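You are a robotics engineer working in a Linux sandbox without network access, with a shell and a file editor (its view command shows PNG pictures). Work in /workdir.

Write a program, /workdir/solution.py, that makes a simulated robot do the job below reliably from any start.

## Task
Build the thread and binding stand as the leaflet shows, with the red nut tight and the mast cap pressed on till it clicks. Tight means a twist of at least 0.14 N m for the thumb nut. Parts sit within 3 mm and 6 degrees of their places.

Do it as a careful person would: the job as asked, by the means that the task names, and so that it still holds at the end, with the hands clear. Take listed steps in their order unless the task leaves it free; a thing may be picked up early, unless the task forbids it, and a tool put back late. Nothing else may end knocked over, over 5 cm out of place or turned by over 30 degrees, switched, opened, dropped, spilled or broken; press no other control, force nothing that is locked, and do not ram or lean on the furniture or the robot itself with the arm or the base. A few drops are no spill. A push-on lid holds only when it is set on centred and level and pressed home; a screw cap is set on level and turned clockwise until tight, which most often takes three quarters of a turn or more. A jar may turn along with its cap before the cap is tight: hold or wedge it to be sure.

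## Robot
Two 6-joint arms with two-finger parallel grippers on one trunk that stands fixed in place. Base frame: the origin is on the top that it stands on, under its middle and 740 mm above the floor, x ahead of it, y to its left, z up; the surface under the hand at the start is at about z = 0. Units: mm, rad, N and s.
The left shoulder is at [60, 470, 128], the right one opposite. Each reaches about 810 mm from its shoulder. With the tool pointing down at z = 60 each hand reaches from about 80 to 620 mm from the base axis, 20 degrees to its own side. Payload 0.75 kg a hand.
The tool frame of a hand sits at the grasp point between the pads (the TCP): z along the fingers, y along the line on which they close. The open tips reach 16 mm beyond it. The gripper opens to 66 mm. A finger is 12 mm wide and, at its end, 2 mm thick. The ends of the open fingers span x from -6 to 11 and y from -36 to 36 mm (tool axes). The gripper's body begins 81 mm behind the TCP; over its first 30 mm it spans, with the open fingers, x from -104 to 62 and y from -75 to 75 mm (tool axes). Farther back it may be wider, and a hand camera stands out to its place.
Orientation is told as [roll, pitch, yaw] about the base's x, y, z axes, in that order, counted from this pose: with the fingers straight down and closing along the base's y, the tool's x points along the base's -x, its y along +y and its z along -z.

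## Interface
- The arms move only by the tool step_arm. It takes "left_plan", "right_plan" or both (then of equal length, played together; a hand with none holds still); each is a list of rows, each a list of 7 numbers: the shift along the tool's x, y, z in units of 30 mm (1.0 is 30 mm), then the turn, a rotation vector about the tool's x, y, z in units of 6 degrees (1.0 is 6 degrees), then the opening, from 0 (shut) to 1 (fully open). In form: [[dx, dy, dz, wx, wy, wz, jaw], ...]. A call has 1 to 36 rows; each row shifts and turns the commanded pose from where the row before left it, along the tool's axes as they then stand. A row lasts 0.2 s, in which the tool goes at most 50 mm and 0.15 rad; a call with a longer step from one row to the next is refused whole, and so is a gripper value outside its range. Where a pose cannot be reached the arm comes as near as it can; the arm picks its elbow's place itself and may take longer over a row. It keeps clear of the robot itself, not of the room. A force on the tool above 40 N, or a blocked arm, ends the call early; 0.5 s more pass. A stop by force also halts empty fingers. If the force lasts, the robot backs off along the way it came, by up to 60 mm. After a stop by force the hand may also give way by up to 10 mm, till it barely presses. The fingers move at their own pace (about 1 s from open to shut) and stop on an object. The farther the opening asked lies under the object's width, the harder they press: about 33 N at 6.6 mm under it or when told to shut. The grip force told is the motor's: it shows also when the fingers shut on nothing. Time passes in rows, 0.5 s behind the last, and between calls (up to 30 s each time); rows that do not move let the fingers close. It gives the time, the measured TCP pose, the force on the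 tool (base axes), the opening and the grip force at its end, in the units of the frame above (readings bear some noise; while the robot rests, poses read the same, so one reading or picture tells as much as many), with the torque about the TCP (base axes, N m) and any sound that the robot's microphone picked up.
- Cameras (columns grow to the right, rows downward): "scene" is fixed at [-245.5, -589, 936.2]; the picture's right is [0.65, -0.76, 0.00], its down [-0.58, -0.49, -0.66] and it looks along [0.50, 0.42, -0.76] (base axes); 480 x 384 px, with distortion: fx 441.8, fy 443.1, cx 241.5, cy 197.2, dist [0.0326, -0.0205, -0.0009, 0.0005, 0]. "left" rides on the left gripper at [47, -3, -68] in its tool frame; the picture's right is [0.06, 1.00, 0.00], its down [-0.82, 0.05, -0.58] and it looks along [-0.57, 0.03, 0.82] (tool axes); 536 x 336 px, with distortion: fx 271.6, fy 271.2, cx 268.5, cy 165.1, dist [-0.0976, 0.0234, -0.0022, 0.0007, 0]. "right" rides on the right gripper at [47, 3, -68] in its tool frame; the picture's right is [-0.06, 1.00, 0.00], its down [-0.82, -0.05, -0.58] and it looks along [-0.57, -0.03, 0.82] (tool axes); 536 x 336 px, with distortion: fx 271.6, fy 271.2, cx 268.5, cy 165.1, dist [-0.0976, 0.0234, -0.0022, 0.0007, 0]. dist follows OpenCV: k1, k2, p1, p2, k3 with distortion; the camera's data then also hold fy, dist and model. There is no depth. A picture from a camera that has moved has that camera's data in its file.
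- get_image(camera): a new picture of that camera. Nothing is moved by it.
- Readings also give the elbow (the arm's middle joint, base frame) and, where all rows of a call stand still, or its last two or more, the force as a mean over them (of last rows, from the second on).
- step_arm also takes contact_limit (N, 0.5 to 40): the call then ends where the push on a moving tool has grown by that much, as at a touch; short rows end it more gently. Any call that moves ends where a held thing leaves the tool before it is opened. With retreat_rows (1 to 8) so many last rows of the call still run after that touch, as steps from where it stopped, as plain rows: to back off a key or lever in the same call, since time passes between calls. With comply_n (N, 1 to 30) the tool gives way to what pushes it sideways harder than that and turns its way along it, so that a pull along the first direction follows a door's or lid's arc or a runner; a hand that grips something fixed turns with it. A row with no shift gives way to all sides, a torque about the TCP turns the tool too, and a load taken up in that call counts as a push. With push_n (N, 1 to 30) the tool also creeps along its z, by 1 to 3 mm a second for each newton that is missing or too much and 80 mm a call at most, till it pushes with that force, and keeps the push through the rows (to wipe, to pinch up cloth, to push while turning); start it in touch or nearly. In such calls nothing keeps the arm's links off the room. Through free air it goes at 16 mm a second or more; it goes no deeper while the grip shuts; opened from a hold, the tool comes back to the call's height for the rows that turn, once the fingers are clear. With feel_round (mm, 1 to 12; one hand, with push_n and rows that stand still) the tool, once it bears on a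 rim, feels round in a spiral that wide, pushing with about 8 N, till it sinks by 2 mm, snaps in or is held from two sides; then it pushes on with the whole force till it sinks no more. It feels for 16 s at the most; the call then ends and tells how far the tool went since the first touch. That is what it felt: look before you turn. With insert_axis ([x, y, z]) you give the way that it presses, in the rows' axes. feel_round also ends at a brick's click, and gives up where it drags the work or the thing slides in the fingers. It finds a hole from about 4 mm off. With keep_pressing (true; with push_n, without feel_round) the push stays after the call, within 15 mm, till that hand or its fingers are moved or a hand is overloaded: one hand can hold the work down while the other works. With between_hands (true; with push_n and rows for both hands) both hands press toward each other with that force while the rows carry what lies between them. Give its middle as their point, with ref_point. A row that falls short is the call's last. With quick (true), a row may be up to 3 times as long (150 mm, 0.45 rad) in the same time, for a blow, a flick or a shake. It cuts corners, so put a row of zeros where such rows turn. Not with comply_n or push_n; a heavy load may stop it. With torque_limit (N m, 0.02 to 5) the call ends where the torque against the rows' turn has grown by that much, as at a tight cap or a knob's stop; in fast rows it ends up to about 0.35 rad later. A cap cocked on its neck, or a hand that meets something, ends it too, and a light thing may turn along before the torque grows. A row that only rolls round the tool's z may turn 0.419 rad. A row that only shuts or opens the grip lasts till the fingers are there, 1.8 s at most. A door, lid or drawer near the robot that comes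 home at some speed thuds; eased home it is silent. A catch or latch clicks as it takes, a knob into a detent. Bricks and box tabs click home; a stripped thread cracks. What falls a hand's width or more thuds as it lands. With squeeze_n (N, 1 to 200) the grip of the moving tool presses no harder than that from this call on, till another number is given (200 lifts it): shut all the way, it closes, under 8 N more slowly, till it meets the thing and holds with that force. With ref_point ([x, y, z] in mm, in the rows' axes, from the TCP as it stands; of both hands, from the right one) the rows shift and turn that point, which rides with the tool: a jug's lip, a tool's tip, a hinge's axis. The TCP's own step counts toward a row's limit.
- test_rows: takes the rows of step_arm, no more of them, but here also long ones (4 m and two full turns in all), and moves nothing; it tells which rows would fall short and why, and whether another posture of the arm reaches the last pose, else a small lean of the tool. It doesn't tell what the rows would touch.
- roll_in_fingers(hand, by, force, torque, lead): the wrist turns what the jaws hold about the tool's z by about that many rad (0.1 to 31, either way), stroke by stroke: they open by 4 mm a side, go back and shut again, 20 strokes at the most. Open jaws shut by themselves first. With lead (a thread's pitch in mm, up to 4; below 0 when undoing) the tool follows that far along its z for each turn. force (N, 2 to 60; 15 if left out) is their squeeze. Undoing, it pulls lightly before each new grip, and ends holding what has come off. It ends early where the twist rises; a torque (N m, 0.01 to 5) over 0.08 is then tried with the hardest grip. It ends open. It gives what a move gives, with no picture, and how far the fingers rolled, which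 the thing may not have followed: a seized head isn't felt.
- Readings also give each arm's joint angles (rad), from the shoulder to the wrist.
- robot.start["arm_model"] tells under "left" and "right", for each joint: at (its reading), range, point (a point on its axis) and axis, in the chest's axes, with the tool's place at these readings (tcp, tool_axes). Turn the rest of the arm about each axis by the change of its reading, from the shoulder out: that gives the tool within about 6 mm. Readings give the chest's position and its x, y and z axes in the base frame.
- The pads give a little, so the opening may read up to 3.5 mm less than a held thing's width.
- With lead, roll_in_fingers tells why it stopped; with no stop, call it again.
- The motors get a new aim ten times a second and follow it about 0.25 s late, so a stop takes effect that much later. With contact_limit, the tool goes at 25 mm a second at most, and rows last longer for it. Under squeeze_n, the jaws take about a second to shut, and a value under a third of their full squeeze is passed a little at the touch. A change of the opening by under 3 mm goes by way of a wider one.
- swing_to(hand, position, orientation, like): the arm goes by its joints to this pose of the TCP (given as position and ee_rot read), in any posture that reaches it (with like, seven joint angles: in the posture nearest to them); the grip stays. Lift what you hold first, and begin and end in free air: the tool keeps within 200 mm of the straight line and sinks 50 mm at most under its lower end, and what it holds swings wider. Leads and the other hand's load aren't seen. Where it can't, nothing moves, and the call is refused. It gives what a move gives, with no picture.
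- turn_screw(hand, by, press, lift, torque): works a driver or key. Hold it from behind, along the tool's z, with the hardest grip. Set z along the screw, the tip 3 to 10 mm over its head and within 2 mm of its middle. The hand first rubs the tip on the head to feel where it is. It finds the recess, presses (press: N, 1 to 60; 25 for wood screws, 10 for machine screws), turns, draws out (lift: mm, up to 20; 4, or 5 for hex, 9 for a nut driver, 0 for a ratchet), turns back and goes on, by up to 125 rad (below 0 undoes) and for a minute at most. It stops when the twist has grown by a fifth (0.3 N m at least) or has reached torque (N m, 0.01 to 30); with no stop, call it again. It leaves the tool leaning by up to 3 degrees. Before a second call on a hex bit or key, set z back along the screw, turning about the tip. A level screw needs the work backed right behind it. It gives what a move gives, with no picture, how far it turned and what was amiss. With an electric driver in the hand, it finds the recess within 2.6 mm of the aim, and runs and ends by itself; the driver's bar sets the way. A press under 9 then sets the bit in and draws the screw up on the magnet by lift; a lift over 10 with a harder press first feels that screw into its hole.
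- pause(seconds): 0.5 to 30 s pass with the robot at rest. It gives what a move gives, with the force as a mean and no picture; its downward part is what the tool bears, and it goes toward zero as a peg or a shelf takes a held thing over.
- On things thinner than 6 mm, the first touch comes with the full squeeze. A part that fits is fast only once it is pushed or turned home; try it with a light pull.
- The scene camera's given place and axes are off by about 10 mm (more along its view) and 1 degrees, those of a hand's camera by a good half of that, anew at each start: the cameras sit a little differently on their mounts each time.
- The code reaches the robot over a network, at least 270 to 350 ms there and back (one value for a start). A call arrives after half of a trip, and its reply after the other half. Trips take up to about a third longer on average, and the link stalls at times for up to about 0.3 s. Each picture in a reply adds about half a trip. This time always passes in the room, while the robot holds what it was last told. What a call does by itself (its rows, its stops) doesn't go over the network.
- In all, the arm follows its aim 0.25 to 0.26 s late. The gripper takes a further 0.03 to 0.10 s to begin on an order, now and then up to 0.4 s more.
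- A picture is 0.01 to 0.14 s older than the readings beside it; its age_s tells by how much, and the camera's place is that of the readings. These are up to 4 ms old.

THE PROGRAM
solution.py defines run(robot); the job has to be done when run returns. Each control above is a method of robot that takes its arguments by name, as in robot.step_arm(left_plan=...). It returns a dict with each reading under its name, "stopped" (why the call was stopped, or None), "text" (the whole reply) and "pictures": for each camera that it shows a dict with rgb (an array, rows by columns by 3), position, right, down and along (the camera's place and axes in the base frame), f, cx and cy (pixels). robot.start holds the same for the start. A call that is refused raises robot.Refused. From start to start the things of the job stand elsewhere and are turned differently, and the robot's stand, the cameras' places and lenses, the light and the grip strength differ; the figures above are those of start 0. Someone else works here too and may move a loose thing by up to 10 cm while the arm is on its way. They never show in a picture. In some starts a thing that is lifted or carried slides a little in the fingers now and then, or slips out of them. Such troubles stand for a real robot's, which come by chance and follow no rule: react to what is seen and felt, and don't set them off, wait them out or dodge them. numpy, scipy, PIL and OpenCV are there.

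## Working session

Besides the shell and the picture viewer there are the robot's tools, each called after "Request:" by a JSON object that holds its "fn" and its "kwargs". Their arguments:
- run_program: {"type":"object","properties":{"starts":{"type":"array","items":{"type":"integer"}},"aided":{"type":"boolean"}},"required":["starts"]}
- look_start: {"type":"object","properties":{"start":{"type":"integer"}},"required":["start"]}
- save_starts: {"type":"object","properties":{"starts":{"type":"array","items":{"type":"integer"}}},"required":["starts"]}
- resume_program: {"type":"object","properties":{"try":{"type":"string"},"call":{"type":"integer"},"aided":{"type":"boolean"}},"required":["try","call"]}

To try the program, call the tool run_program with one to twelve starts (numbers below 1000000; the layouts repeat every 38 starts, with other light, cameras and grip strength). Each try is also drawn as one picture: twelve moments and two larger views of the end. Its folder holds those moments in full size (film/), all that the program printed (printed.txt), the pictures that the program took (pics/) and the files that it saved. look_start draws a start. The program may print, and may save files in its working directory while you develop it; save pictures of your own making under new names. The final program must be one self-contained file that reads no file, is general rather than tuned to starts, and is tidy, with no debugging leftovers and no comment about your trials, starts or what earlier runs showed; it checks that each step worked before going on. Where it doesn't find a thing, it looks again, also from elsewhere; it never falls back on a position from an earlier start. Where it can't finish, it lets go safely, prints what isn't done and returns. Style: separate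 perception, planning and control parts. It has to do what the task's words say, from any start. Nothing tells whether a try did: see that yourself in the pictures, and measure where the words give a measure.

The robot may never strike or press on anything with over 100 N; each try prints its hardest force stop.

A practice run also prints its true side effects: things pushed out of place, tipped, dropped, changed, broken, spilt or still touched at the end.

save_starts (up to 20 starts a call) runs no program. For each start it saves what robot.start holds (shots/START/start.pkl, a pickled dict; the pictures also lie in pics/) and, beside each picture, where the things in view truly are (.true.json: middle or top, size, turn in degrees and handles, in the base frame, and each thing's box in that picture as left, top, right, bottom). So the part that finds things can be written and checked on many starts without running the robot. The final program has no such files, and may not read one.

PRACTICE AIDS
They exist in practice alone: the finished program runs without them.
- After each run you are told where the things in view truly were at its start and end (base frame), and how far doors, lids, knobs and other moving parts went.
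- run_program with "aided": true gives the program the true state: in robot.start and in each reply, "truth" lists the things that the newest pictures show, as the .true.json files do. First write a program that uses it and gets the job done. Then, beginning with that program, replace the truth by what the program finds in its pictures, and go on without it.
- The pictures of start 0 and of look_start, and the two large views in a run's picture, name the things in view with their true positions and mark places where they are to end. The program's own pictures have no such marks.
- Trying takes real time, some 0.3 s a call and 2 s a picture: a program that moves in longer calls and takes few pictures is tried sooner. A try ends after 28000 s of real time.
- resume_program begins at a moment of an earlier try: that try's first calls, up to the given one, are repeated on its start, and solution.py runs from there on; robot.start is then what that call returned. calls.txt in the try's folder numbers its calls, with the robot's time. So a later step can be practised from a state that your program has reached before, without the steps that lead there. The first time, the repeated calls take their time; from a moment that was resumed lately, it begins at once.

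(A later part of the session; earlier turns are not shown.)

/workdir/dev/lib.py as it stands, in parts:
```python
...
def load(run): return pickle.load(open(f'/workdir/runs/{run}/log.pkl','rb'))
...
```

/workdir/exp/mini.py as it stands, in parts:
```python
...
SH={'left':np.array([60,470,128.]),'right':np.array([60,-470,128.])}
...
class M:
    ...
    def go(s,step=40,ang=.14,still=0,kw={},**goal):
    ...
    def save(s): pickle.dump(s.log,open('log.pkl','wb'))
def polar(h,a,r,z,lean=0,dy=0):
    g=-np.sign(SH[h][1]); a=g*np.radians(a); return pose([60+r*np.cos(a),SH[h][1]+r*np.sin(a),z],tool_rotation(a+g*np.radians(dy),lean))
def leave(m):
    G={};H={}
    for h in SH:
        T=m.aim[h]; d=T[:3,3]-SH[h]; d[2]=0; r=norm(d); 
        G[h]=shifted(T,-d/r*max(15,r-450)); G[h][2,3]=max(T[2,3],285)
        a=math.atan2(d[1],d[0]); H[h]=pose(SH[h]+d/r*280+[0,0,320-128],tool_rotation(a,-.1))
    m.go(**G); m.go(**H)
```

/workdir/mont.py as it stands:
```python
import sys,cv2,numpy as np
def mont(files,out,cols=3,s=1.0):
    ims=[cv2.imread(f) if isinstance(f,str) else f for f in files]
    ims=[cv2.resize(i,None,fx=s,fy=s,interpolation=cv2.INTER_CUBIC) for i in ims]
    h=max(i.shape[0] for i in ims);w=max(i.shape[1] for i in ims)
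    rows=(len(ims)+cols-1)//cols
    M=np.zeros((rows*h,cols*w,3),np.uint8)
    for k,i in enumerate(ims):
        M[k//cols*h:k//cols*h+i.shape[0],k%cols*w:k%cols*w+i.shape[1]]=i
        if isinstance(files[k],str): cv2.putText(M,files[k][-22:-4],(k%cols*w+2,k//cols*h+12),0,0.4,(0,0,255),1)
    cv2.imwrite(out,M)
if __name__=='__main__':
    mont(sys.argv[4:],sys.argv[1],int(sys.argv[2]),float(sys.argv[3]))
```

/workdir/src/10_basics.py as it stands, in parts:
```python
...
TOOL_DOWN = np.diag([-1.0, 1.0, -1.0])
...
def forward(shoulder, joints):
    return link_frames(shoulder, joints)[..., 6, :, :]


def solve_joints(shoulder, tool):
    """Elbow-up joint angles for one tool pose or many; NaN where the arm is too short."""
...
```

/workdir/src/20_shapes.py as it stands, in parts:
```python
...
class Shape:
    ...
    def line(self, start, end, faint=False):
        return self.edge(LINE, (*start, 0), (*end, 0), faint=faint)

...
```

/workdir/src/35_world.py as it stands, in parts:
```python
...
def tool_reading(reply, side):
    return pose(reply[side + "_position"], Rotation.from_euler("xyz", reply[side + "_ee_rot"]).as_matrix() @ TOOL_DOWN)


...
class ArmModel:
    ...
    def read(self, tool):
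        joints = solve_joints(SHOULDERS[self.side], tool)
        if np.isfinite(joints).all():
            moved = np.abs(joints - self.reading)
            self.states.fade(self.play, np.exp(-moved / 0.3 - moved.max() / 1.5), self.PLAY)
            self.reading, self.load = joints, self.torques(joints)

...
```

```bash
cd /workdir; cat src/38_scene.py; cat t2.py; cat exp/mini.py exp/survey.py dev/lib.py dev/par.sh
```

```text
# ======================================================================================
# Perception 3: finding things by colour and following them by their edges
# ======================================================================================

# log(red / green), log(blue / green), leeway of both, and the range of log brightness (table: 0)
COLOURS = {
    "base": (-0.12, 0.10, 0.07, -1.0, -0.25), "disc": (-0.19, 0.12, 0.08, -0.6, 0.3),
    "blue cone": (-0.36, 0.55, 0.22, -1.7, -0.3), "yellow cone": (0.06, -1.05, 0.3, -1.3, 0.0),
    "foam": (0.42, -0.82, 0.2, -1.0, 0.0), "felt": (-0.62, -0.42, 0.22, -1.6, -0.5),
    "guide": (-0.6, 0.01, 0.24, -1.6, -0.4), "nut": (1.05, 0.04, 0.42, -1.6, -0.4),
    "collar": (0.22, -0.8, 0.34, -1.7, 0.0), "roll": (0.01, 0.06, 0.12, -2.6, -1.1),
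    "plate": (-0.02, 0.03, 0.08, -1.8, -0.75), "holder": (-0.04, 0.05, 0.08, -1.6, -0.5),
    "cap": (-0.02, 0.05, 0.1, -2.3, -0.8)}
COUNTS = {"pin": 2, "plate": 2, "foam": 2, "holder": 2, "disc": 2}
TURN_MATTERS = ("base", "rack", "guide", "mast", "leaflet")
TABLE = ((-90, 800), (-780, 660))


def colour_mask(picture, kind):
    red, blue, leeway, darkest, brightest = COLOURS[kind]
    shades = picture.shades
    return ((np.hypot(shades[..., 0] - red, shades[..., 1] - blue) < leeway)
            & (shades[..., 2] > darkest) & (shades[..., 2] < brightest))


def stands_out(picture, kind, frame, free):
    """Whether a thing's silhouette has its colour, and most of what lies round it has another."""
    body = picture.silhouette(SHAPES[kind].hulls, frame)
    inner, ring = (grown(1 - body, 1) == 0) & free, (grown(body, 5) > grown(body, 2)) & free
    if not inner.any() or not ring.any():
        return False
    unlike = norm((picture.shades[ring] - np.median(picture.shades[inner], axis=0)) * (3, 3, 1))
    return colour_mask(picture, kind)[inner].mean() > 0.55 and np.mean(unlike > (0.6 if kind == "cap" else 0.25)) > 0.55


def resting(kind, across):
    """Deviations of a thing that lies on something level."""
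    return [across, across, 0.02, 1e-4, 1e-4, across / 200 if kind in TURN_MATTERS else 1e-5]


class Thing(Body):
    """A part. `place` is "table", "rack", "hand" or "stand"; `evidence` counts good sightings."""

    def __init__(self, states, kind, parent, local, deviations, place="table"):
        super().__init__(states, parent, local, deviations)
        self.kind, self.shape, self.place, self.evidence = kind, SHAPES[kind], place, 0.0


class World:
    def __init__(self, start):
        self.states = Filter()
        self.arms = {side: ArmModel(self.states, side, start) for side in SHOULDERS}
        self.things = []
        self.trial = Body(self.states, None, np.eye(4), np.zeros(6))
        self.sought = set(COLOURS)
        self.fixtures = [(SHAPES["arm foot"], pose((*shoulder[:2], 0))) for shoulder in SHOULDERS.values()]
        self.fixtures.append((SHAPES["post"], pose()))

    def add(self, kind, parent, local, deviations, place="table"):
        self.things.append(Thing(self.states, kind, parent, local, deviations, place))
        return self.things[-1]

    def all(self, kind, *places):
        """The things of a kind, the best attested first."""
        found = [thing for thing in self.things if thing.kind == kind and (not places or thing.place in places)]
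        return sorted(found, key=lambda thing: -thing.evidence)

    def one(self, kind):
        return next(iter(self.all(kind)), None)

    def relative_spread(self, body, other, point):
        rates = twist_at(point) @ (body.rates() - other.rates())
        return rates, rates @ self.states.spread @ rates.T

    def prepare(self, picture, body, shape):
        """A fit for a body, with the rates of its measurement and the doubt that no picture removes."""
        camera = self.arms[picture.camera].camera
        picture.pose, frame = camera.pose, body.pose
        rates, spread = self.relative_spread(body, camera, frame[:3, 3])
        sight = to_world(frame, shape.centre) - picture.eye
        floor = np.diag([(0.03 + 0.0005 * norm(sight)) ** 2] * 3 + [0.003 ** 2] * 3)
        floor[:3, :3] += 0.005 ** 2 * np.outer(sight, sight)
        carry = twist_at(frame[:3, 3] - to_world(frame, shape.centre))
        floor = carry @ floor @ carry.T
        blockers = [(thing.shape, thing.pose) for thing in self.things if thing is not body]
        return Fit(picture, shape, frame, spread + floor, blockers), rates, floor

    def accept(self, fit, rates, floor):
        damping = np.linalg.inv(np.eye(6) + fit.weight @ floor)
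        self.states.measure(rates, damping @ fit.weight, damping @ fit.pull)
        fit.picture.pose = self.arms[fit.picture.camera].camera.pose

    def calibrate_fingers(self, picture):
        """Places the camera relative to the fingers by their edges."""
        arm = self.arms[picture.camera]
        picture.pose, picture.blocked[:] = arm.camera.pose, 0
        rates, spread = self.relative_spread(arm, arm.camera, arm.pose[:3, 3])
        floor = np.diag(np.square([0.3, 0.3, 0.4, 0.003, 0.003, 0.003]))
        fit = Fit(picture, jaws_shape(picture.opening), arm.pose, spread + floor)
        fit.seek()
        good = fit.refine((5, 3, 2, 1.5)) and fit.support > 0.85 and fit.surprise < 30
        if good:
            self.accept(fit, rates, floor)
        return good

    def aim(self, picture):
        """Sets the camera's arm to its posture in the picture and marks what the robot itself hides."""
        arm = self.arms[picture.camera]
        arm.read(picture.told @ inverse(arm.mount))
        picture.pose, picture.blocked[:] = arm.camera.pose, 0
        picture.block_fingers(arm.pose, picture.opening, 4)

    def track(self, picture, thing):
        """Measures a known thing. True if it is there, False if it should show but does not fit, else None."""
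        if thing.kind == "leaflet" or norm(thing.position - picture.eye) > (750 if thing.kind == "base" else 600):
            return None
        fit, rates, floor = self.prepare(picture, thing, thing.shape)
        if len(fit.local) < 16 or (fit.share < 0.3 and thing.place == "table" and thing.kind in COLOURS.keys() - {"base"}):
            return None
        fit.seek()
        good = fit.refine() and fit.support > 0.55 and fit.surprise < 25
        if good and thing.place == "table" and thing.kind in COLOURS and thing.evidence < 4:
            good = stands_out(picture, thing.kind, fit.frame, picture.blocked == 0)
        picture.fits.append((fit, good, thing.kind))
        if good:
            self.accept(fit, rates, floor)
            thing.evidence += fit.support * fit.share
        return good

    def absorb(self, picture):
        """Updates everything that a picture shows; returns the things that were measured."""
        self.aim(picture)
        order = sorted(self.things, key=lambda thing: (thing.kind not in COLOURS, -thing.shape.radius))
        verdicts = {thing: self.track(picture, thing) for thing in order}
        free = picture.blocked == 0
        for shape, frame in self.fixtures:
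            free &= grown(picture.silhouette(shape.hulls, frame), 3) == 0
        for thing, verdict in verdicts.items():
            if verdict is False and thing.place == "table" and self.is_gone(picture, thing):
                self.things.remove(thing)
            elif verdict is not False or thing.place != "table" or thing.kind not in COLOURS:
                free &= grown(picture.silhouette(thing.shape.hulls, thing.pose), 2) == 0
        found = [thing for kind in COLOURS if kind in self.sought for thing in self.discover(picture, kind, free)]
        picture.free = free
        return [thing for thing, verdict in verdicts.items() if verdict] + found

    def is_gone(self, picture, thing):
        """Whether the picture shows bare table where the thing should be."""
        area = (picture.silhouette(thing.shape.hulls, thing.pose) > 0) & (picture.blocked == 0)
        if thing.kind not in COLOURS or area.sum() < 40:
            return False
        shades = picture.shades[area]
        return np.mean((shades[:, 2] > -0.35) & (norm(shades[:, :2]) < 0.06)) > 0.75

    def discover(self, picture, kind, free):
        """New things of a kind among the free pixels, which shrink by what is found."""
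        colour, found, shape = colour_mask(picture, kind), [], SHAPES[kind]
        blobs = cv2.morphologyEx((colour & free).astype(np.uint8), cv2.MORPH_OPEN, np.ones((3, 3), np.uint8))
        count, labels, stats, centres = cv2.connectedComponentsWithStats(blobs)
        for blob in np.argsort(-stats[1:, 4])[:8] + 1:
            spot = picture.at_height(centres[blob], shape.centre[2])[0]
            if (stats[blob, 4] < 14 or not all(low < v < high for v, (low, high) in zip(spot, TABLE))
                    or norm(spot - picture.eye) > 620):
                continue
            yaw = 0.0
            if kind == "guide":
                cloud = picture.at_height(np.argwhere(labels == blob)[:, ::-1], shape.centre[2])
                along = np.linalg.eigh(np.cov(np.nan_to_num(cloud[:, :2] - spot[:2]).T))[1][:, 1]
                yaw = wrap(math.atan2(along[1], along[0]) - np.pi / 2, np.pi)
            frame = pose((*spot[:2], 0), about(2, yaw))
            if not 0.2 < stats[blob, 4] / (picture.silhouette(shape.hulls, frame).sum() + 1) < 2.5:
                continue
            frame = self.cover(picture, shape, frame, np.where(colour & free, 1.0, -1.0 * free))
            thing = self.confirm(picture, kind, frame, free)
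            if thing:
                free &= grown(picture.silhouette(shape.hulls, thing.pose), 2) == 0
                found.append(thing)
        return found

    @staticmethod
    def cover(picture, shape, frame, merit):
        """Shifts a shape over the table till its silhouette covers the most merit."""
        for reach in (0.6, 0.15, 0.05):
            mask = picture.silhouette(shape.hulls, frame)
            left, top, width, height = cv2.boundingRect(mask)
            if not width:
                break
            pad = int(reach * max(width, height)) + 2
            area = np.pad(merit.astype(np.float32), pad)[top:top + height + 2 * pad, left:left + width + 2 * pad]
            scores = cv2.matchTemplate(area, mask[top:top + height, left:left + width].astype(np.float32), cv2.TM_CCORR)
            steps = np.arange(-pad, pad + 1)
            shift = np.array(cv2.minMaxLoc(scores - 0.02 * np.hypot(steps, steps[:, None]))[3]) - pad
            middle = np.array([left + width / 2, top + height / 2])
            ends = picture.at_height([middle, middle + shift], shape.centre[2])
            frame = shifted(frame, np.nan_to_num(ends[1] - ends[0]))
        return frame

    def confirm(self, picture, kind, frame, free):
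        """Adds a thing near this pose if its edges and colour bear it out."""
        shape = SHAPES[kind]
        rivals = [thing for thing in self.things if thing.place == "table" and thing.kind in COLOURS
                  and norm(thing.position - frame[:3, 3]) < thing.shape.high[0] + shape.high[0] - 4]
        self.trial.hang(None, frame, resting(kind, 10))
        fit, rates, floor = self.prepare(picture, self.trial, shape)
        fit.blockers = [(solid, where) for solid, where in fit.blockers
                        if all(norm(where[:3, 3] - rival.position) > 0.01 for rival in rivals)]
        fit.trace()
        if not fit.refine((10, 7, 5, 3, 2, 1.5) if kind == "base" else (4, 3, 2, 1.5)):
            return None
        good = (fit.support > 0.7 and fit.share > (0.3 if kind == "base" else 0.6) and fit.surprise < 25
                and stands_out(picture, kind, fit.frame, free)
                and all(rival.kind == kind or rival.evidence < 1.5 for rival in rivals))
        picture.fits.append((fit, good, "new " + kind))
        if not good:
            return None
        self.things = [thing for thing in self.things if thing not in rivals]
        thing = self.add(kind, None, frame, resting(kind, 10))
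        self.accept(fit, self.relative_spread(thing, self.arms[picture.camera].camera, frame[:3, 3])[0], floor)
        thing.evidence = fit.support * fit.share
        return thing

    def votes(self, pictures, merit_of, points, frames):
        """For each pose, the merit that the pictures hold at the points, per point."""
        spots = (np.einsum("kij,nj->kni", frames[:, :3, :3], points) + frames[:, None, :3, 3]).astype(np.float32)
        total = np.zeros(len(frames))
        for picture in pictures:
            local = to_local(picture.pose.astype(np.float32), spots)
            pixels = np.rint(picture.pixels(local)).astype(int)
            inside = ((pixels >= 0) & (pixels < picture.size)).all(axis=-1) & (local[..., 2] < 750)
            pixels[~inside] = 0
            total += (merit_of[picture][pixels[..., 1], pixels[..., 0]] * inside).mean(axis=1)
        return total

    def find_leaflet(self, pictures):
        """The leaflet is the board that is covered in fine print."""
        merit_of = {}
        for picture in pictures:
            paper = cv2.morphologyEx(picture.shades[..., 2], cv2.MORPH_CLOSE, np.ones((9, 9)))
            marks = np.uint8((paper > -0.2) & (paper - picture.shades[..., 2] > 0.08) & picture.free)
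            printed = cv2.morphologyEx(cv2.morphologyEx(marks, cv2.MORPH_CLOSE, np.ones((21, 21))), cv2.MORPH_OPEN, np.ones((11, 11)))
            merit_of[picture] = (1.6 * printed - 0.6) * picture.free
        points = np.array([(0, y, z) for y in np.linspace(-195, 195, 9) for z in np.linspace(20, 280, 5)])
        margin = np.array([(-10, y, -15) for y in np.linspace(-195, 195, 9)]
                          + [(0, y, z) for y in (-225, 225) for z in np.linspace(20, 280, 4)])
        best = np.array([(TABLE[0][1] + 300) / 2, 0.0, 0.0])
        for reach, step in (((250, 600, 0.0), (20, 20, 1)), ((20, 20, 0.12), (5, 5, 0.04))):
            grid = best + np.stack(np.meshgrid(*(np.arange(-r, r + s / 2, s) for r, s in zip(reach, step))), -1).reshape(-1, 3)
            frames = pose(grid * (1, 1, 0), about(2, grid[:, 2]) @ about(1, LEAFLET_LEAN))
            votes = self.votes(pictures, merit_of, points, frames) - self.votes(pictures, merit_of, margin, frames) / 2
            best = grid[votes.argmax()]
        if votes.max() > 0.3:
            self.add("leaflet", None, frames[votes.argmax()], np.zeros(6))
        return votes.max()

    def find_rack(self, pictures):
        """The rack shows by the three grey poles that stand in it."""
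        merit_of = {}
        for picture in pictures:
            shades = picture.shades
            ridge = cv2.morphologyEx(np.maximum(shades[..., 2], -0.8), cv2.MORPH_BLACKHAT, np.ones((21, 21), np.uint8))
            grey = (norm(shades[..., :2]) < 0.06) & (shades[..., 2] > -0.8)
            merit_of[picture] = (np.clip(ridge * 10 - 0.7, -0.7, 1) * grey - 0.7 * ~grey) * (picture.blocked == 0)
        mast = np.array([(0, 0, z) for z in np.linspace(50, 220, 8)])
        pins = np.array([(0, y, z) for y in RACK_PIN_YS for z in np.linspace(45, 100, 4)])
        grid = np.stack(np.meshgrid(np.arange(150, TABLE[0][1] - 100, 5), np.arange(-400, 560, 5), [0]), -1).reshape(-1, 3)
        spots = grid[np.argsort(-self.votes(pictures, merit_of, mast, pose(grid)))[:25]]
        nearby = np.array([(x, y, 0) for x in (-1.25, 1.25) for y in (-1.25, 1.25)])
        frames = pose((spots[:, None] + nearby).reshape(-1, 1, 3), about(2, np.arange(0, 2 * np.pi, 0.03))).reshape(-1, 4, 4)
        votes = self.votes(pictures, merit_of, np.vstack([mast[::2], pins]), frames)
        if votes.max() > 0.8:
            rack = self.add("rack", None, frames[votes.argmax()], [2, 2, 0.02, 1e-4, 1e-4, 0.03])
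            for kind, y in (("mast", 0), ("pin", RACK_PIN_YS[0]), ("pin", RACK_PIN_YS[1])):
                slack = [0.2, 0.2, 0.05, 0.008, 0.008, 0.02 if kind == "mast" else 1e-5]
                self.add(kind, rack, pose((0, y, RACK_FLOOR)), slack, "rack")
        return votes.max()
exec(open('/workdir/dev/lib.py').read())
def survey(run):
    log=load(run); W=World(log[0]); P=pics_of(log)
    for p in sorted(P,key=lambda p:p.opening)[:4]+P[2:6]:
        W.aim(p); W.calibrate_fingers(p)
    for p in P: W.absorb(p)
    for p in P: W.aim(p)
    t=time.time(); a=W.find_leaflet(P); L=W.one('leaflet'); t1=time.time()-t
    W.things=[t for t in W.things if t.evidence>1.2 or t is L]
    for p in P: p.fits=[]; W.absorb(p)
    t=time.time(); b=W.find_rack(P); t2=time.time()-t
    W.things=[t for t in W.things if t.evidence>2.2 or t.kind not in COLOURS]
    for p in P: p.fits=[]; W.absorb(p)
    print('   votes',round(a,2),round(b,2),'times',round(t1,1),round(t2,1),'leaf',L.position-W.one('base').position,round(yaw_of(L.pose),3),round(L.evidence,1))
    return W,P
if __name__=='__main__':
  for run in sys.argv[1:] or [r[5:] for r in sorted(glob.glob('runs/008_*'))]:
    s=int(run.split('start')[1]); t=time.time(); W,P=survey(run); T=truth(s); E=[];msg=''
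    for k in list(COLOURS)+['pin','mast','rack']:
        A=W.all(k); n=COUNTS.get(k,1)
        if len(A)!=n or A[-1].evidence<1.5: msg+=f' {k}:'+str([(a.position[:2].round().tolist(),round(float(a.evidence),1)) for a in A])
    for k,p,y in T:
        if W.all(k): E.append(min([a.position-p for a in W.all(k)],key=norm))
    E=np.array(E); m=np.median(E,0)
    print(run,round(time.time()-t),W.one('base').position[:2],round(np.degrees(yaw_of(W.one('base').pose)),1),'bias',m[:2],'max',norm(E-m).max().round(1),msg)
    if len(sys.argv)>1: mont([show(p) for p in P[3::2][:9]],'v/%s.png'%run,3,1)

import pickle, time
np.set_printoptions(precision=2,suppress=True,linewidth=200)
SH={'left':np.array([60,470,128.]),'right':np.array([60,-470,128.])}
def rd(r,h): return pose(r[h+'_position'],Rotation.from_euler('xyz',r[h+'_ee_rot']).as_matrix()@TOOL_DOWN)
class M:
    def __init__(s,robot):
        s.r=robot; s.last=robot.start; s.log=[robot.start]; s.aim={h:rd(s.last,h) for h in SH}; s.jaw={h:1. for h in SH}
    def go(s,step=40,ang=.14,still=0,kw={},**goal):
        n=1
        for h,g in goal.items():
            if g.ndim==1:
                q0=solve_joints(SH[h],s.aim[h]); P=forward(SH[h],q0+np.linspace(0,1,21)[:,None]*(g-q0)); G=np.array([gap_between(a,b) for a,b in zip(P,P[1:])]).max(0)*20
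            else: G=gap_between(s.aim[h],g)
            n=max(n,int(np.ceil(G[0]/step)),int(np.ceil(G[1]/ang)))
        plans={}
        for h,g in goal.items():
            if g.ndim==1: q0=solve_joints(SH[h],s.aim[h]); P=forward(SH[h],q0+np.linspace(0,1,n+1)[1:,None]*(g-q0))
            else: P=blend(s.aim[h],g,n)
            rows=[]
            for T in P:
                D=inverse(s.aim[h])@T; s.aim[h]=T
                rows.append([float(v) for v in (*D[:3,3]/30,*turn_vector(D[:3,:3])/np.radians(6),s.jaw[h])])
            plans[h+'_plan']=rows+[[0]*6+[s.jaw[h]]]*still
        for i in range(0,n+still,36):
            s.last=s.r.step_arm(**{k:v[i:i+36] for k,v in plans.items()},**kw); s.last['aim']=dict(s.aim); s.log.append(s.last)
        return s.last
    def pic(s,c): s.log.append(s.r.get_image(camera=c))
    def save(s): pickle.dump(s.log,open('log.pkl','wb'))
def polar(h,a,r,z,lean=0,dy=0):
    g=-np.sign(SH[h][1]); a=g*np.radians(a); return pose([60+r*np.cos(a),SH[h][1]+r*np.sin(a),z],tool_rotation(a+g*np.radians(dy),lean))
def leave(m):
    G={};H={}
    for h in SH:
        T=m.aim[h]; d=T[:3,3]-SH[h]; d[2]=0; r=norm(d); 
        G[h]=shifted(T,-d/r*max(15,r-450)); G[h][2,3]=max(T[2,3],285)
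        a=math.atan2(d[1],d[0]); H[h]=pose(SH[h]+d/r*280+[0,0,320-128],tool_rotation(a,-.1))
    m.go(**G); m.go(**H)
def run(robot):
    m=M(robot); leave(m)
    def both(*a):
        m.go(**{h:solve_joints(SH[h],polar(h,*a)) for h in SH}); m.pic('left'); m.pic('right')
    for v in((55,300,320,-.2,0),(55,290,300,0,45),(55,290,300,-.1,-45),(60,310,270,-.35,0),(100,210,310,-.36,0),(65,200,310,-.38,0),(25,200,310,-.38,0),(-20,210,310,-.36,0)):
        both(*v)
    m.pic('scene')
    for j in(.6,.25):
        m.jaw={h:j for h in SH}; m.go(still=4,**m.aim); m.pic('left'); m.pic('right')
    m.jaw={h:1. for h in SH}
    for v in((0,360,320,-.15,0),(30,380,320,-.05,0),(55,330,320,.1,0)): both(*v)
    m.save()
import glob,pickle,json,sys,time
sys.path.insert(0,'/workdir')
for f in sorted(glob.glob('/workdir/src/[0-9]*.py')): exec(compile(open(f).read(),f,'exec'))
from mont import mont
np.set_printoptions(precision=2,suppress=True,linewidth=200)
KIND={'spool pin':'pin','cone plate':'plate','foam ring':'foam','cone holder':'holder','blue thread cone':'blue cone','yellow thread cone':'yellow cone','felt brake ring':'felt','reel disc':'disc','small binding roll':'roll','brass collar':'collar','square mast':'mast','guide arm':'guide'}
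def truth(s): return [(KIND[t['name']],np.array([*t['centre'][:2],t['foot_top_z'][0]]),np.radians(t['yaw']+90)) for t in json.load(open(f'/workdir/shots/{s%38}/pics/000_scene.true.json'))['things']]
def load(run): return pickle.load(open(f'/workdir/runs/{run}/log.pkl','rb'))
def overlay(pic,fits,k=2):
    im=cv2.resize(np.clip(pic.image,0,255).astype(np.uint8)[...,::-1],None,fx=k,fy=k,interpolation=cv2.INTER_CUBIC)
    for c in cv2.findContours(pic.blocked,cv2.RETR_LIST,cv2.CHAIN_APPROX_NONE)[0]: cv2.polylines(im,[c*k],True,(0,200,0))
    for f,ok,label in fits:
        if not len(f.local): continue
        U=pic.project(to_world(f.frame,f.local))
        for u in U: cv2.circle(im,tuple(((u+.5)*k*16-8).astype(int)),9,(255,0,255) if ok else (0,0,255),-1,cv2.LINE_AA,4)
        cv2.putText(im,label,tuple((U.mean(0)*k+[8,-8]).astype(int)),0,.4,(255,0,0),1)
    return im
def pics_of(log):
    out=[]
    for r in log:
        if 'left_opening' in r and 'right_opening' in r: last=r
        for h,d in r['pictures'].items():
            if h!='scene': out.append(Picture(h,d,last[h+'_opening']))
    return out
def show(pic,k=1): return overlay(pic,[(f,ok,'%s %.2f %.0f'%(n,f.support,f.surprise)) for f,ok,n in pic.fits],k)
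#!/bin/bash
# par.sh script args... : runs the script on each argument, two at a time
s=$1; shift; printf '%s\n' "$@" | OMP_NUM_THREADS=1 OPENBLAS_NUM_THREADS=1 xargs -P2 -n1 python $s
```

View /workdir/start0/pics/000_scene.png

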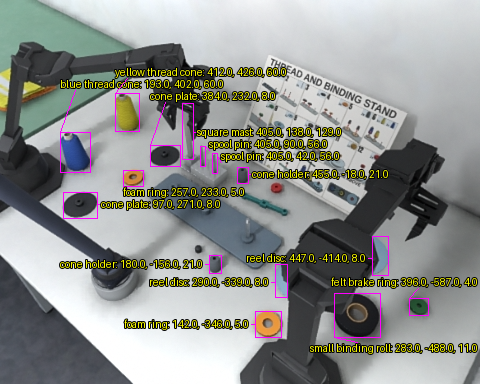

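```bash
cd /workdir; ls runs; ls v | head -80; ls runs/008_start0 runs/008_start0/pics | head -70; cat dev/geo.py | head -60
```

```text
002_start1
004_start0
005_start0
006_start0
007_start1
007_start15
007_start27
007_start29
008_start10
008_start13
008_start14
008_start2
008_start20
008_start24
008_start3
008_start30
008_start34
008_start37
008_start6
008_start9
008_start10.png
008_start13.png
008_start14.png
008_start2.png
008_start20.png
008_start24.png
008_start3.png
008_start30.png
008_start34.png
008_start37.png
008_start6.png
008_start9.png
a.png
b.png
m_left.png
m_right.png
from ed import *
G0=dict(cz0=7,plf=0,df=0,fc=.6,gc=.6,rcc=.6,kc=.6,bf=2.5,bx=60,by=198,br=20,bz=12,bc=2,pA=140,pM=78,pB=16,pS=-134,sr=11.5,sh=4.4,sz=28,mo=11,mi=6.5,mz=42,tr=16,tz=20,ur=5,uz=76,vr=4,vz=90,
 plr=45,plt=2.5,plhr=11,plz=15,plh=4.4, fr=28,fh=11.5,fz=9, hr0=15,hr1=13,hz1=36,hr2=11,hz=41,hh=4.5,
 cr0=34,cr1=23,cz1=104,cr2=13,cz2=110,ctr=12.5,cz=120,ch=10, gr=19,gh=5.4,gz=8, dr=64,dt=2.5,dhr=17,dz=15,dh=5.4, rr=47,rz=22,rh=19,rc=22,
 kr=11.5,kh=5.4,kz=12,nr=16,nz=12,nh=4.2,ar=8.5,az=15,az2=17,ar2=6, gl=62,gw=7,gez=12,ger=9,geh=4,gbz=10,gbx=10,gby=10,gi=4.4,gtz=12,
 kx=23,ky0=-118,ky1=-24,kz1=30,kq=12,kqz=32,kpy=22,kpz=6,pr=4,pl=100,ml=226,mw=6,mt=4)
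def shapes(g):
    g=type('G',(),g); S={}
    def new(n): S[n]=Shape(); return S[n]
    s=new('base')
    a,b=g.bx-g.br,g.by-g.br
    for z0,z1,r in((g.bf,g.bz-g.bc,g.br),(g.bz-g.bc,g.bz,g.br-g.bc)):
        s.boxes+=[[-a-r,-b,z0,a+r,b,z1],[-a,-b-r,z0,a,b+r,z1]]
        for k,(i,j) in enumerate(((1,1),(-1,1),(-1,-1),(1,-1))): s.rounds.append([i*a,j*b,z0,r,z1,r])
    for z,r in((g.bz-g.bc,g.br),(g.bz,g.br-g.bc),(g.bf,g.br)):
        for k,(i,j) in enumerate(((1,1),(-1,1),(-1,-1),(1,-1))): s.rim(z,r,i*a,j*b,(k*np.pi/2,(k+1)*np.pi/2),sil=True)
        for i in(-1,1): s.line((i*(a+r),-b,z),(i*(a+r),b,z),True); s.line((-a,i*(b+r),z),(a,i*(b+r),z),True)
    for y in(g.pA,g.pB): s.turn(g.bz,g.sz,g.sr,y=y,foot=False).rim(g.sz,g.sh,0,y)
    s.box(g.bz,g.mz,g.mo,g.mo,y=g.pM).rect(g.mz,g.mi,g.mi,0,g.pM)
    s.turn(g.bz,g.tz,g.tr,y=g.pS,foot=False).turn(g.tz,g.uz,g.ur,y=g.pS,foot=False).turn(g.uz,g.vz,g.vr,y=g.pS,foot=False)
    new('cone plate').soft(g.plf,g.plt,g.plr,.3).turn(g.plt,g.plz,g.plhr).rim(g.plz,g.plh)
    new('foam ring').soft(0,g.fz,g.fr,g.fc).rim(g.fz,g.fh)
    new('cone holder').turn(0,g.hz1,g.hr0,g.hr1,top='s').turn(g.hz1,g.hz,g.hr1,g.hr2,foot=False).rim(g.hz,g.hh)
    for n in('blue','yellow'): new(n+' thread cone').turn(g.cz0,g.cz1,g.cr0,g.cr1,top='s').turn(g.cz1,g.cz2,g.cr1,g.cr2,foot=False,top=False).turn(g.cz2,g.cz,g.ctr).rim(g.cz,g.ch)
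    new('felt brake ring').soft(0,g.gz,g.gr,g.gc).rim(g.gz,g.gh)
    new('reel disc').soft(g.df,g.dt,g.dr,.3).turn(g.dt,g.dz,g.dhr,foot=False).rim(g.dz,g.dh)
    new('small binding roll').soft(0,g.rz,g.rr,g.rcc).rim(g.rz,g.rh).rim(g.rz,g.rc)
    new('brass collar').soft(0,g.kz,g.kr,g.kc).rim(g.kz,g.kh)
    new('nut').turn(0,g.nz,g.nr).rim(g.nz,g.nh)
    new('cap').turn(0,g.az,g.ar,top='s').turn(g.az,g.az2,g.ar,g.ar2,foot=False,top='s')
    s=new('guide arm').box(0,g.gtz,g.gbx,g.gby).rect(g.gtz,g.gi,g.gi)
    for i in(-1,1):
        s.turn(0,g.gez,g.ger,x=i*g.gl,top='s').rim(g.gez,g.geh,i*g.gl)
        s.boxes.append([min(0,i*g.gl),-g.gw,0,max(0,i*g.gl),g.gw,g.gbz])
        for j in(-1,1):
            for z in(0,g.gbz): s.line((i*g.gbx,j*g.gw,z),(i*(g.gl-7),j*g.gw,z),True)
    new('spool pin').turn(0,g.pl-1,g.pr,foot='s',top=False).turn(g.pl-1,g.pl,g.pr,g.pr-1,foot='s',top='s')
    new('square mast').box(0,g.ml,g.mw,g.mw).box(g.ml,246,g.mt,g.mt,foot=False)
    new('rack').box(0,g.kz1,g.kx,(g.ky1-g.ky0)/2,y=(g.ky1+g.ky0)/2).box(g.kpz,g.kqz,g.kq,g.kq)
    return {k:v.done() for k,v in S.items()}
def coarse(cam,things,SH,R=30,roll=4):
    O=[outline(cam,t,things,SH) for t in things if t.kind not in('rack',)]
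    uv=np.concatenate([o['uv'] for o in O]);n=np.concatenate([o['n'] for o in O])
    if len(uv)<30: return
    W=np.concatenate([o['L']@t.R.T+t.p for o,t in zip(O,[t for t in things if t.kind not in('rack',)])])
    k=max(1,len(uv)//250);W=W[::k];n=n[::k]
    im=cv2.GaussianBlur(cam.img,(0,0),1.5);gx=cv2.Sobel(im,-1,1,0)/8;gy=cv2.Sobel(im,-1,0,1)/8
    gx[cam.mask>0]=0;gy[cam.mask>0]=0
    def sc(R_,p):
        u=np.rint(cam.pix((W-p)@R_)).astype(int);x=np.clip(u[:,0],0,cam.w-1);y=np.clip(u[:,1],0,cam.h-1)
        return np.sqrt(np.minimum(np.linalg.norm(gx[y,x]*n[:,:1]+gy[y,x]*n[:,1:],axis=1),25)).sum()
    best=(0,)
    for r in np.radians(np.arange(-roll,roll+.1,2)):
        for a in np.arange(-R,R+1,3)/271:
            for b in np.arange(-R,R+1,3)/271:
                R_=cam.R@expm([a,b,r]); v=sc(R_,cam.p)
                if v>best[0]: best=(v,R_)
    cam.R=best[1]
def measure(cam,things,SH,R):
    M=[]ls: cannot access 'runs/008_start0': No such file or directory
ls: cannot access 'runs/008_start0/pics': No such file or directory
```

View /workdir/start0/pics/000_left.png

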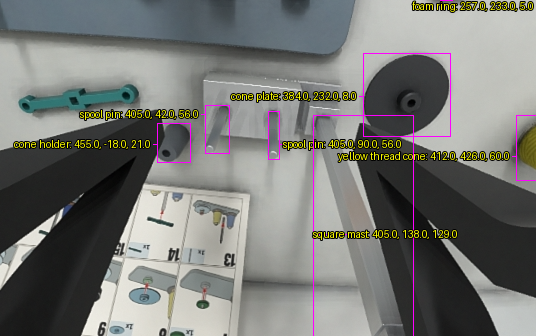

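```bash
cd /workdir; cat > exp/small.py <<'EOF'
def run(robot):
    m=M(robot); leave(m); rng=np.random.default_rng(1)
    def rpy(T): return Rotation.from_matrix(T[:3,:3]@TOOL_DOWN).as_euler('xyz').tolist()
    for v in((40,330,300,0,0),(15,440,290,0.1,20)):
        q={}
        for h in SH:
            T=polar(h,*v); m.go(**{h:solve_joints(SH[h],T)})
            r=robot.swing_to(hand=h,position=T[:3,3].tolist(),orientation=rpy(T)); r['swing']=(h,T); m.log.append(r); m.aim[h]=T; q[h]=solve_joints(SH[h],T)
        band=np.array([3,13,9,5,5,5])*1e-3; d={h:np.ones(6) for h in SH}; off={h:np.zeros(6) for h in SH}
        for k in range(60):
            for h in SH:
                flip=(rng.random(6)<.22)|(off[h]*d[h]>0.04); d[h]=np.where(flip,-d[h],d[h])
                off[h]=off[h]+d[h]*(flip*band*rng.uniform(.8,2,6)+rng.uniform(0,.004,6))
            m.go(still=(0,0,3)[k%3],**{h:forward(SH[h],q[h]+off[h]) for h in SH})
            if k%10==9:
                for s in (1,3,6): m.go(still=5*s-3,**m.aim)
    m.save()
EOF
cat src/10_basics.py exp/mini.py exp/small.py > solution.py
```

```text
(no output)
```

Request:
{"fn": "run_program", "kwargs": {"starts": [0,1]}}

```text
start 0: the program ran to its end; ended at 303 s after 166 calls; force stops 0; side effects: none; picture: runs/009_start0/film.png
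truly, at the start (base frame, mm): spool pin middle [405.0, 90.0, 56.0], turned -90.0 degrees; cone plate middle [97.0, 271.0, 8.0], turned -28.0 degrees; foam ring middle [257.0, 233.0, 5.0], turned 45.0 degrees; cone holder middle [455.0, -18.0, 21.0], turned -1.0 degrees; blue thread cone middle [193.0, 402.0, 60.0], turned -123.0 degrees; spool pin middle [405.0, 42.0, 56.0], turned -90.0 degrees; cone plate middle [384.0, 232.0, 8.0], turned -84.0 degrees; foam ring middle [142.0, -346.0, 5.0], turned -144.0 degrees; cone holder middle [180.0, -156.0, 21.0], turned 46.0 degrees; yellow thread cone middle [412.0, 426.0, 60.0], turned 166.0 degrees; felt brake ring middle [396.0, -587.0, 4.0], turned -97.0 degrees; reel disc middle [290.0, -339.0, 8.0], turned -173.0 degrees; reel disc middle [447.0, -414.0, 8.0], turned 89.0 degrees; small binding roll middle [283.0, -488.0, 11.0], turned -80.0 degrees; brass collar middle [399.0, -286.0, 6.0], turned 160.0 degrees; square mast middle [405.0, 138.0, 129.0], turned -90.0 degrees
truly, at the end (base frame, mm): spool pin middle [405.0, 90.0, 56.0], turned -90.0 degrees; cone plate middle [97.0, 271.0, 8.0], turned -28.0 degrees; foam ring middle [257.0, 233.0, 5.0], turned 45.0 degrees; cone holder middle [455.0, -18.0, 21.0], turned -1.0 degrees; blue thread cone middle [193.0, 402.0, 60.0], turned -123.0 degrees; spool pin middle [405.0, 42.0, 56.0], turned -90.0 degrees; cone plate middle [384.0, 232.0, 8.0], turned -84.0 degrees; foam ring middle [142.0, -346.0, 5.0], turned -144.0 degrees; cone holder middle [180.0, -156.0, 21.0], turned 46.0 degrees; yellow thread cone middle [412.0, 426.0, 60.0], turned 166.0 degrees; felt brake ring middle [396.0, -587.0, 4.0], turned -97.0 degrees; reel disc middle [290.0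, -339.0, 8.0], turned -173.0 degrees; reel disc middle [447.0, -414.0, 8.0], turned 89.0 degrees; small binding roll middle [283.0, -488.0, 11.0], turned -80.0 degrees; square mast middle [405.0, 138.0, 129.0], turned -90.0 degrees; guide arm middle [417.0, -126.0, 6.0], turned -80.0 degrees

start 1: the program ran to its end; ended at 303 s after 166 calls; force stops 0; side effects: none; picture: runs/009_start1/film.png
truly, at the start (base frame, mm): spool pin middle [475.0, 157.0, 56.0], turned -90.0 degrees; cone plate middle [199.0, 207.0, 8.0], turned -62.0 degrees; foam ring middle [167.0, -69.0, 5.0], turned 126.0 degrees; cone holder middle [100.0, -251.0, 21.0], turned -26.0 degrees; blue thread cone middle [363.0, 306.0, 60.0], turned -101.0 degrees; spool pin middle [475.0, 109.0, 56.0], turned -90.0 degrees; cone plate middle [358.0, 431.0, 8.0], turned 152.0 degrees; foam ring middle [169.0, 97.0, 5.0], turned 176.0 degrees; cone holder middle [173.0, -223.0, 21.0], turned -172.0 degrees; yellow thread cone middle [533.0, 294.0, 60.0], turned -173.0 degrees; felt brake ring middle [137.0, -362.0, 4.0], turned -28.0 degrees; reel disc middle [328.0, -285.0, 8.0], turned -90.0 degrees; reel disc middle [494.0, -284.0, 8.0], turned -89.0 degrees; small binding roll middle [368.0, -579.0, 11.0], turned 175.0 degrees; brass collar middle [398.0, -435.0, 6.0], turned -168.0 degrees; square mast middle [475.0, 205.0, 129.0], turned -90.0 degrees
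truly, at the end (base frame, mm): spool pin middle [475.0, 157.0, 56.0], turned -90.0 degrees; cone plate middle [199.0, 207.0, 8.0], turned -62.0 degrees; foam ring middle [167.0, -69.0, 5.0], turned 126.0 degrees; cone holder middle [100.0, -251.0, 21.0], turned -26.0 degrees; blue thread cone middle [363.0, 306.0, 60.0], turned -101.0 degrees; spool pin middle [475.0, 109.0, 56.0], turned -90.0 degrees; cone plate middle [358.0, 431.0, 8.0], turned 152.0 degrees; foam ring middle [169.0, 97.0, 5.0], turned 176.0 degrees; cone holder middle [173.0, -223.0, 21.0], turned -172.0 degrees; yellow thread cone middle [533.0, 294.0, 60.0], turned -173.0 degrees; felt brake ring middle [137.0, -362.0, 4.0], turned -28.0 degrees; reel disc middle [328.0, -285.0, 8.0], turned -90.0 degrees; reel disc middle [494.0, -284.0, 8.0], turned -89.0 degrees; small binding roll middle [368.0, -579.0, 11.0], turned 175.0 degrees; brass collar middle [398.0, -435.0, 6.0], turned -168.0 degrees; square mast middle [475.0, 205.0, 129.0], turned -90.0 degrees
```

```bash
cd /workdir; python -c "import matplotlib; print(matplotlib.__version__)"; cat > t.py <<'EOF'
exec(open('/workdir/dev/lib.py').read())
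def plot(ax,xs,ys,col,lim):
    pass
for run in ('009_start0','009_start1'):
    log=load(run); i0=[i for i,r in enumerate(log) if 'swing' in r]
    W=np.full((4*230,6*260,3),255,np.uint8); row=0
    for seg in (i0[1],i0[3]):
        for h in SHOULDERS:
            R=[r for r in log[seg+1:seg+79]]
            C=np.array([solve_joints(SHOULDERS[h],r['aim'][h]) for r in R])*1e3; Q=np.array([solve_joints(SHOULDERS[h],tool_reading(r,h)) for r in R])*1e3
            for j in range(6):
                c=C[:,j]-C[0,j]; q=Q[:,j]-C[0,j]; e=q-c
                X=(np.arange(len(c))*3.2+j*260+5); y0=row*230+115
                cv2.line(W,(j*260,y0),(j*260+255,y0),(200,200,200))
                dq=np.r_[0,np.diff(q)]
                for k in range(len(c)):
                    cv2.circle(W,(int(X[k]),int(y0-(e[k]-(15 if j==1 else 0))*5)),2,(0,0,255) if dq[k]>.5 else (255,0,0) if dq[k]<-.5 else (150,150,150),-1)
                up,dn=e[dq>.8],e[dq<-.8]
                print(run,h,j,'up %.1f±%.1f'%(np.median(up),up.std()),'dn %.1f±%.1f'%(np.median(dn),dn.std()),end=' | ') if j==0 else print(j,'%.1f±%.1f'%(np.median(up),up.std()),'%.1f±%.1f'%(np.median(dn),dn.std()),end=' | ')
            print(); row+=1
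    cv2.imwrite('v/a%s.png'%run[-1],W)
np.set_printoptions(precision=1)
print(np.c_[[r['time_s'] for r in R],C-C[0],Q-C][:42])
EOF
python t.py
```

```text
009_start0 left 0 up -2.9±1.8 dn 0.3±2.8 | 1 5.6±6.0 18.1±5.0 | 2 5.0±3.3 11.8±4.4 | 3 -1.0±1.7 2.4±2.9 | 4 -1.4±2.1 -0.1±3.1 | 5 -2.0±3.4 1.8±2.9 | 
009_start0 right 0 up -0.3±3.3 dn 2.9±3.4 | 1 4.4±5.7 16.2±5.4 | 2 7.8±5.1 14.7±4.8 | 3 -1.5±3.0 -0.6±1.9 | 4 -4.9±2.8 -2.4±3.4 | 5 0.7±2.6 1.0±2.7 | 
009_start0 left 0 up -1.7±2.9 dn 1.6±2.2 | 1 12.0±7.2 27.0±10.0 | 2 5.0±6.0 7.3±5.1 | 3 -1.1±2.8 0.6±2.7 | 4 2.1±3.8 -0.1±4.5 | 5 1.0±3.1 2.2±2.8 | 
009_start0 right 0 up -2.0±2.8 dn 3.2±2.4 | 1 8.9±5.6 25.6±4.9 | 2 4.5±4.0 5.0±5.4 | 3 -2.6±2.9 0.4±3.1 | 4 -0.8±5.0 0.9±4.0 | 5 1.2±3.3 1.5±3.0 | 
009_start1 left 0 up -1.5±2.3 dn 2.2±1.4 | 1 5.4±6.0 20.2±4.1 | 2 2.6±4.2 9.6±4.1 | 3 -0.7±2.2 0.6±2.4 | 4 -0.6±3.5 3.7±3.0 | 5 0.2±3.8 1.8±2.9 | 
009_start1 right 0 up -1.8±1.9 dn 2.7±2.7 | 1 2.6±4.6 19.4±4.0 | 2 5.2±3.1 13.7±5.6 | 3 -1.4±2.6 0.7±2.5 | 4 -2.7±3.0 -0.2±3.0 | 5 -0.6±2.9 2.4±3.2 | 
009_start1 left 0 up -3.5±2.0 dn 1.7±1.2 | 1 8.6±7.4 26.7±8.3 | 2 5.0±3.5 8.8±4.3 | 3 0.2±2.3 2.3±2.4 | 4 0.9±3.7 0.9±3.3 | 5 0.9±3.0 1.1±2.1 | 
009_start1 right 0 up -2.1±2.0 dn 2.1±2.2 | 1 9.8±8.9 25.6±5.9 | 2 3.2±5.2 7.4±4.6 | 3 -1.0±2.5 1.3±2.7 | 4 1.6±2.9 2.8±3.9 | 5 -2.8±3.7 1.7±3.8 | 
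[[159.6   0.    0.    0.    0.    0.    0.    3.8   4.6  14.7  -3.6  -2.3  -1.2]
 [160.6   5.1   1.5   0.2   1.7   2.6  -7.5  -2.5   2.3  15.8  -2.3  -6.4   1.7]
 [162.3   5.5 -16.    2.4   2.4   4.9 -11.1  -2.4  20.7  11.1   2.    1.3  -0.2]
 [163.4   8.3 -16.    5.3   5.4   8.1 -13.7  -5.2  19.1   9.9  -1.1  -4.2   0.4]
 [164.4   9.2 -17.8   7.2   6.2   9.2 -15.   -2.9  21.8   5.9  -2.   -4.1   2. ]
 [166.1   4.8 -20.6   8.8  -2.5  11.4  -7.9   2.7  24.2   4.1   3.    3.5  -3.5]
 [167.1   0.8 -23.1  11.3  -2.7  11.7  -6.6   1.1  25.7   3.1   3.2   2.8  -5.3]
 [168.2  -1.6 -23.5  12.9  -3.8  15.6  -3.1   1.7  25.8   0.7   4.3   0.1  -8.6]
 [169.8  -1.8 -25.8  14.3  -4.4  17.8  -0.3   0.4  27.4   2.3   2.9  -0.9  -1.5]
 [170.9   3.6 -29.6  14.6  -6.2  21.5  -0.   -5.7  31.6   1.1   5.8   1.4  -2. ]
 [172.4   3.6 -29.6  14.6  -6.2  21.5  -0.   -5.6  31.1   0.7   5.8   2.2  -1.8]
 [175.8   3.6 -29.6  14.6  -6.2  21.5  -0.   -4.2  28.8   1.4   3.5   0.9   0. ]
 [182.3   3.6 -29.6  14.6  -6.2  21.5  -0.   -4.7  26.1   1.9   4.3   1.2  -0.3]
 [183.3   6.1 -30.4  16.7   2.   11.7  -9.7  -1.7  28.1  -1.   -4.1   9.8   1.9]
 [185.    8.4 -30.8  20.3   5.2   9.5 -13.   -1.1  27.9   1.1   0.2   4.1   6.3]
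 [186.1  11.9 -31.8  21.1   5.3   9.5  -2.7  -4.2  27.9   1.6   1.5   3.4  -5.3]
 [187.1  14.3 -35.8  25.1  -0.2  19.1  -0.9  -4.6  24.7   7.    5.4  -6.9  -7.6]
 [188.7  14.5 -38.3  28.9  -4.   21.8   0.6   0.1  26.3   4.4  -1.8  -0.2   0.7]
 [190.   18.1 -40.4  31.3   7.   24.    4.2  -0.1  25.5   5.2  -5.6   0.9   2.2]
 [191.   20.9 -40.6  35.1   2.   27.4   6.2  -3.4  24.8   3.3   0.4  -3.2  -1.2]
 [192.7  21.8 -25.1  24.3  -0.1  28.3   9.4  -2.6   9.9  10.4  -0.9   2.   -3.2]
 [193.7  14.9 -39.1  21.   -3.8  31.    1.1   2.9  24.8  12.2   2.5   0.9   2.7]
 [194.9  21.1 -39.1  32.9  -7.4  33.3   9.9  -4.8  24.7  -1.1   6.1   0.1  -5.6]
 [196.4  21.1 -39.1  32.9  -7.4  33.3   9.9  -4.7  23.8   0.6   6.1  -0.6  -5.5]
 [199.8  21.1 -39.1  32.9  -7.4  33.3   9.9  -5.   22.2   3.2   6.1  -1.6  -5.8]
 [206.3  21.1 -39.1  32.9  -7.4  33.3   9.9  -3.8  19.9   5.8   4.1  -2.7  -5.1]
 [207.9  21.5 -39.6  33.3  -8.   35.7  10.2  -2.3  19.2   7.3   1.9   1.8  -6. ]
 [208.9  16.  -41.3  37.1  -0.3  36.6  -2.2   2.7  21.2   2.5  -1.    1.3   1. ]
 [210.1  20.1 -44.6  16.2   2.4  36.7  -2.5  -2.3  24.3  12.6  -3.    4.9   0.8]
 [211.7  21.8 -22.6  34.2  -7.9  40.   -5.5  -3.7   1.8   5.5   0.4  -4.8  -1.8]
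 [212.8  25.2 -20.2  18.2  -8.5  31.2  -6.1  -4.2   5.6  15.   -0.6   2.7  -1.6]
 [213.8  25.7 -18.8  18.1 -11.1  27.4  -8.2  -4.1   7.5  12.6   2.    5.6   1.1]
 [215.4  25.9 -18.   16.4 -12.7  23.5  -8.6  -4.6   9.3   9.    3.9   6.    0.2]
 [216.5  26.3 -29.2  14.4 -12.7  31.5  -8.8  -4.6  21.    8.6   3.2   1.8   0.7]
 [217.5  28.1 -32.4  14.4 -16.4  31.8 -11.9  -3.8  23.8   8.5  -0.2   0.5   1.8]
 [219.2  29.2 -33.3  13.8 -11.4  19.1  -3.4  -1.4  24.3   7.8  -4.3   6.7  -4. ]
 [220.6  29.2 -33.3  13.8 -11.4  19.1  -3.4  -1.6  23.7   7.3  -3.5   5.9  -5. ]
 [224.   29.2 -33.3  13.8 -11.4  19.1  -3.4  -1.1  22.3   6.4  -4.3   4.7  -4.6]
 [230.5  29.2 -33.3  13.8 -11.4  19.1  -3.4  -0.4  21.2   4.2  -4.3   4.7  -2.9]
 [231.6  23.5 -34.9  31.1  -9.2  15.6  -0.6   2.3  24.1  -1.5  -2.8   5.1  -5.1]
 [232.6  22.9 -36.7  31.1  -9.   13.5   0.6   1.9  25.5  -0.9  -2.9   7.1  -7.2]
 [234.3  21.9 -40.3  34.5  -7.7  10.4   1.9   1.3  28.2  -2.2   1.1   3.7  -6.1]]Traceback (most recent call last):
  File "<string>", line 1, in <module>
    import matplotlib; print(matplotlib.__version__)
    ^^^^^^^^^^^^^^^^^
ModuleNotFoundError: No module named 'matplotlib'
```

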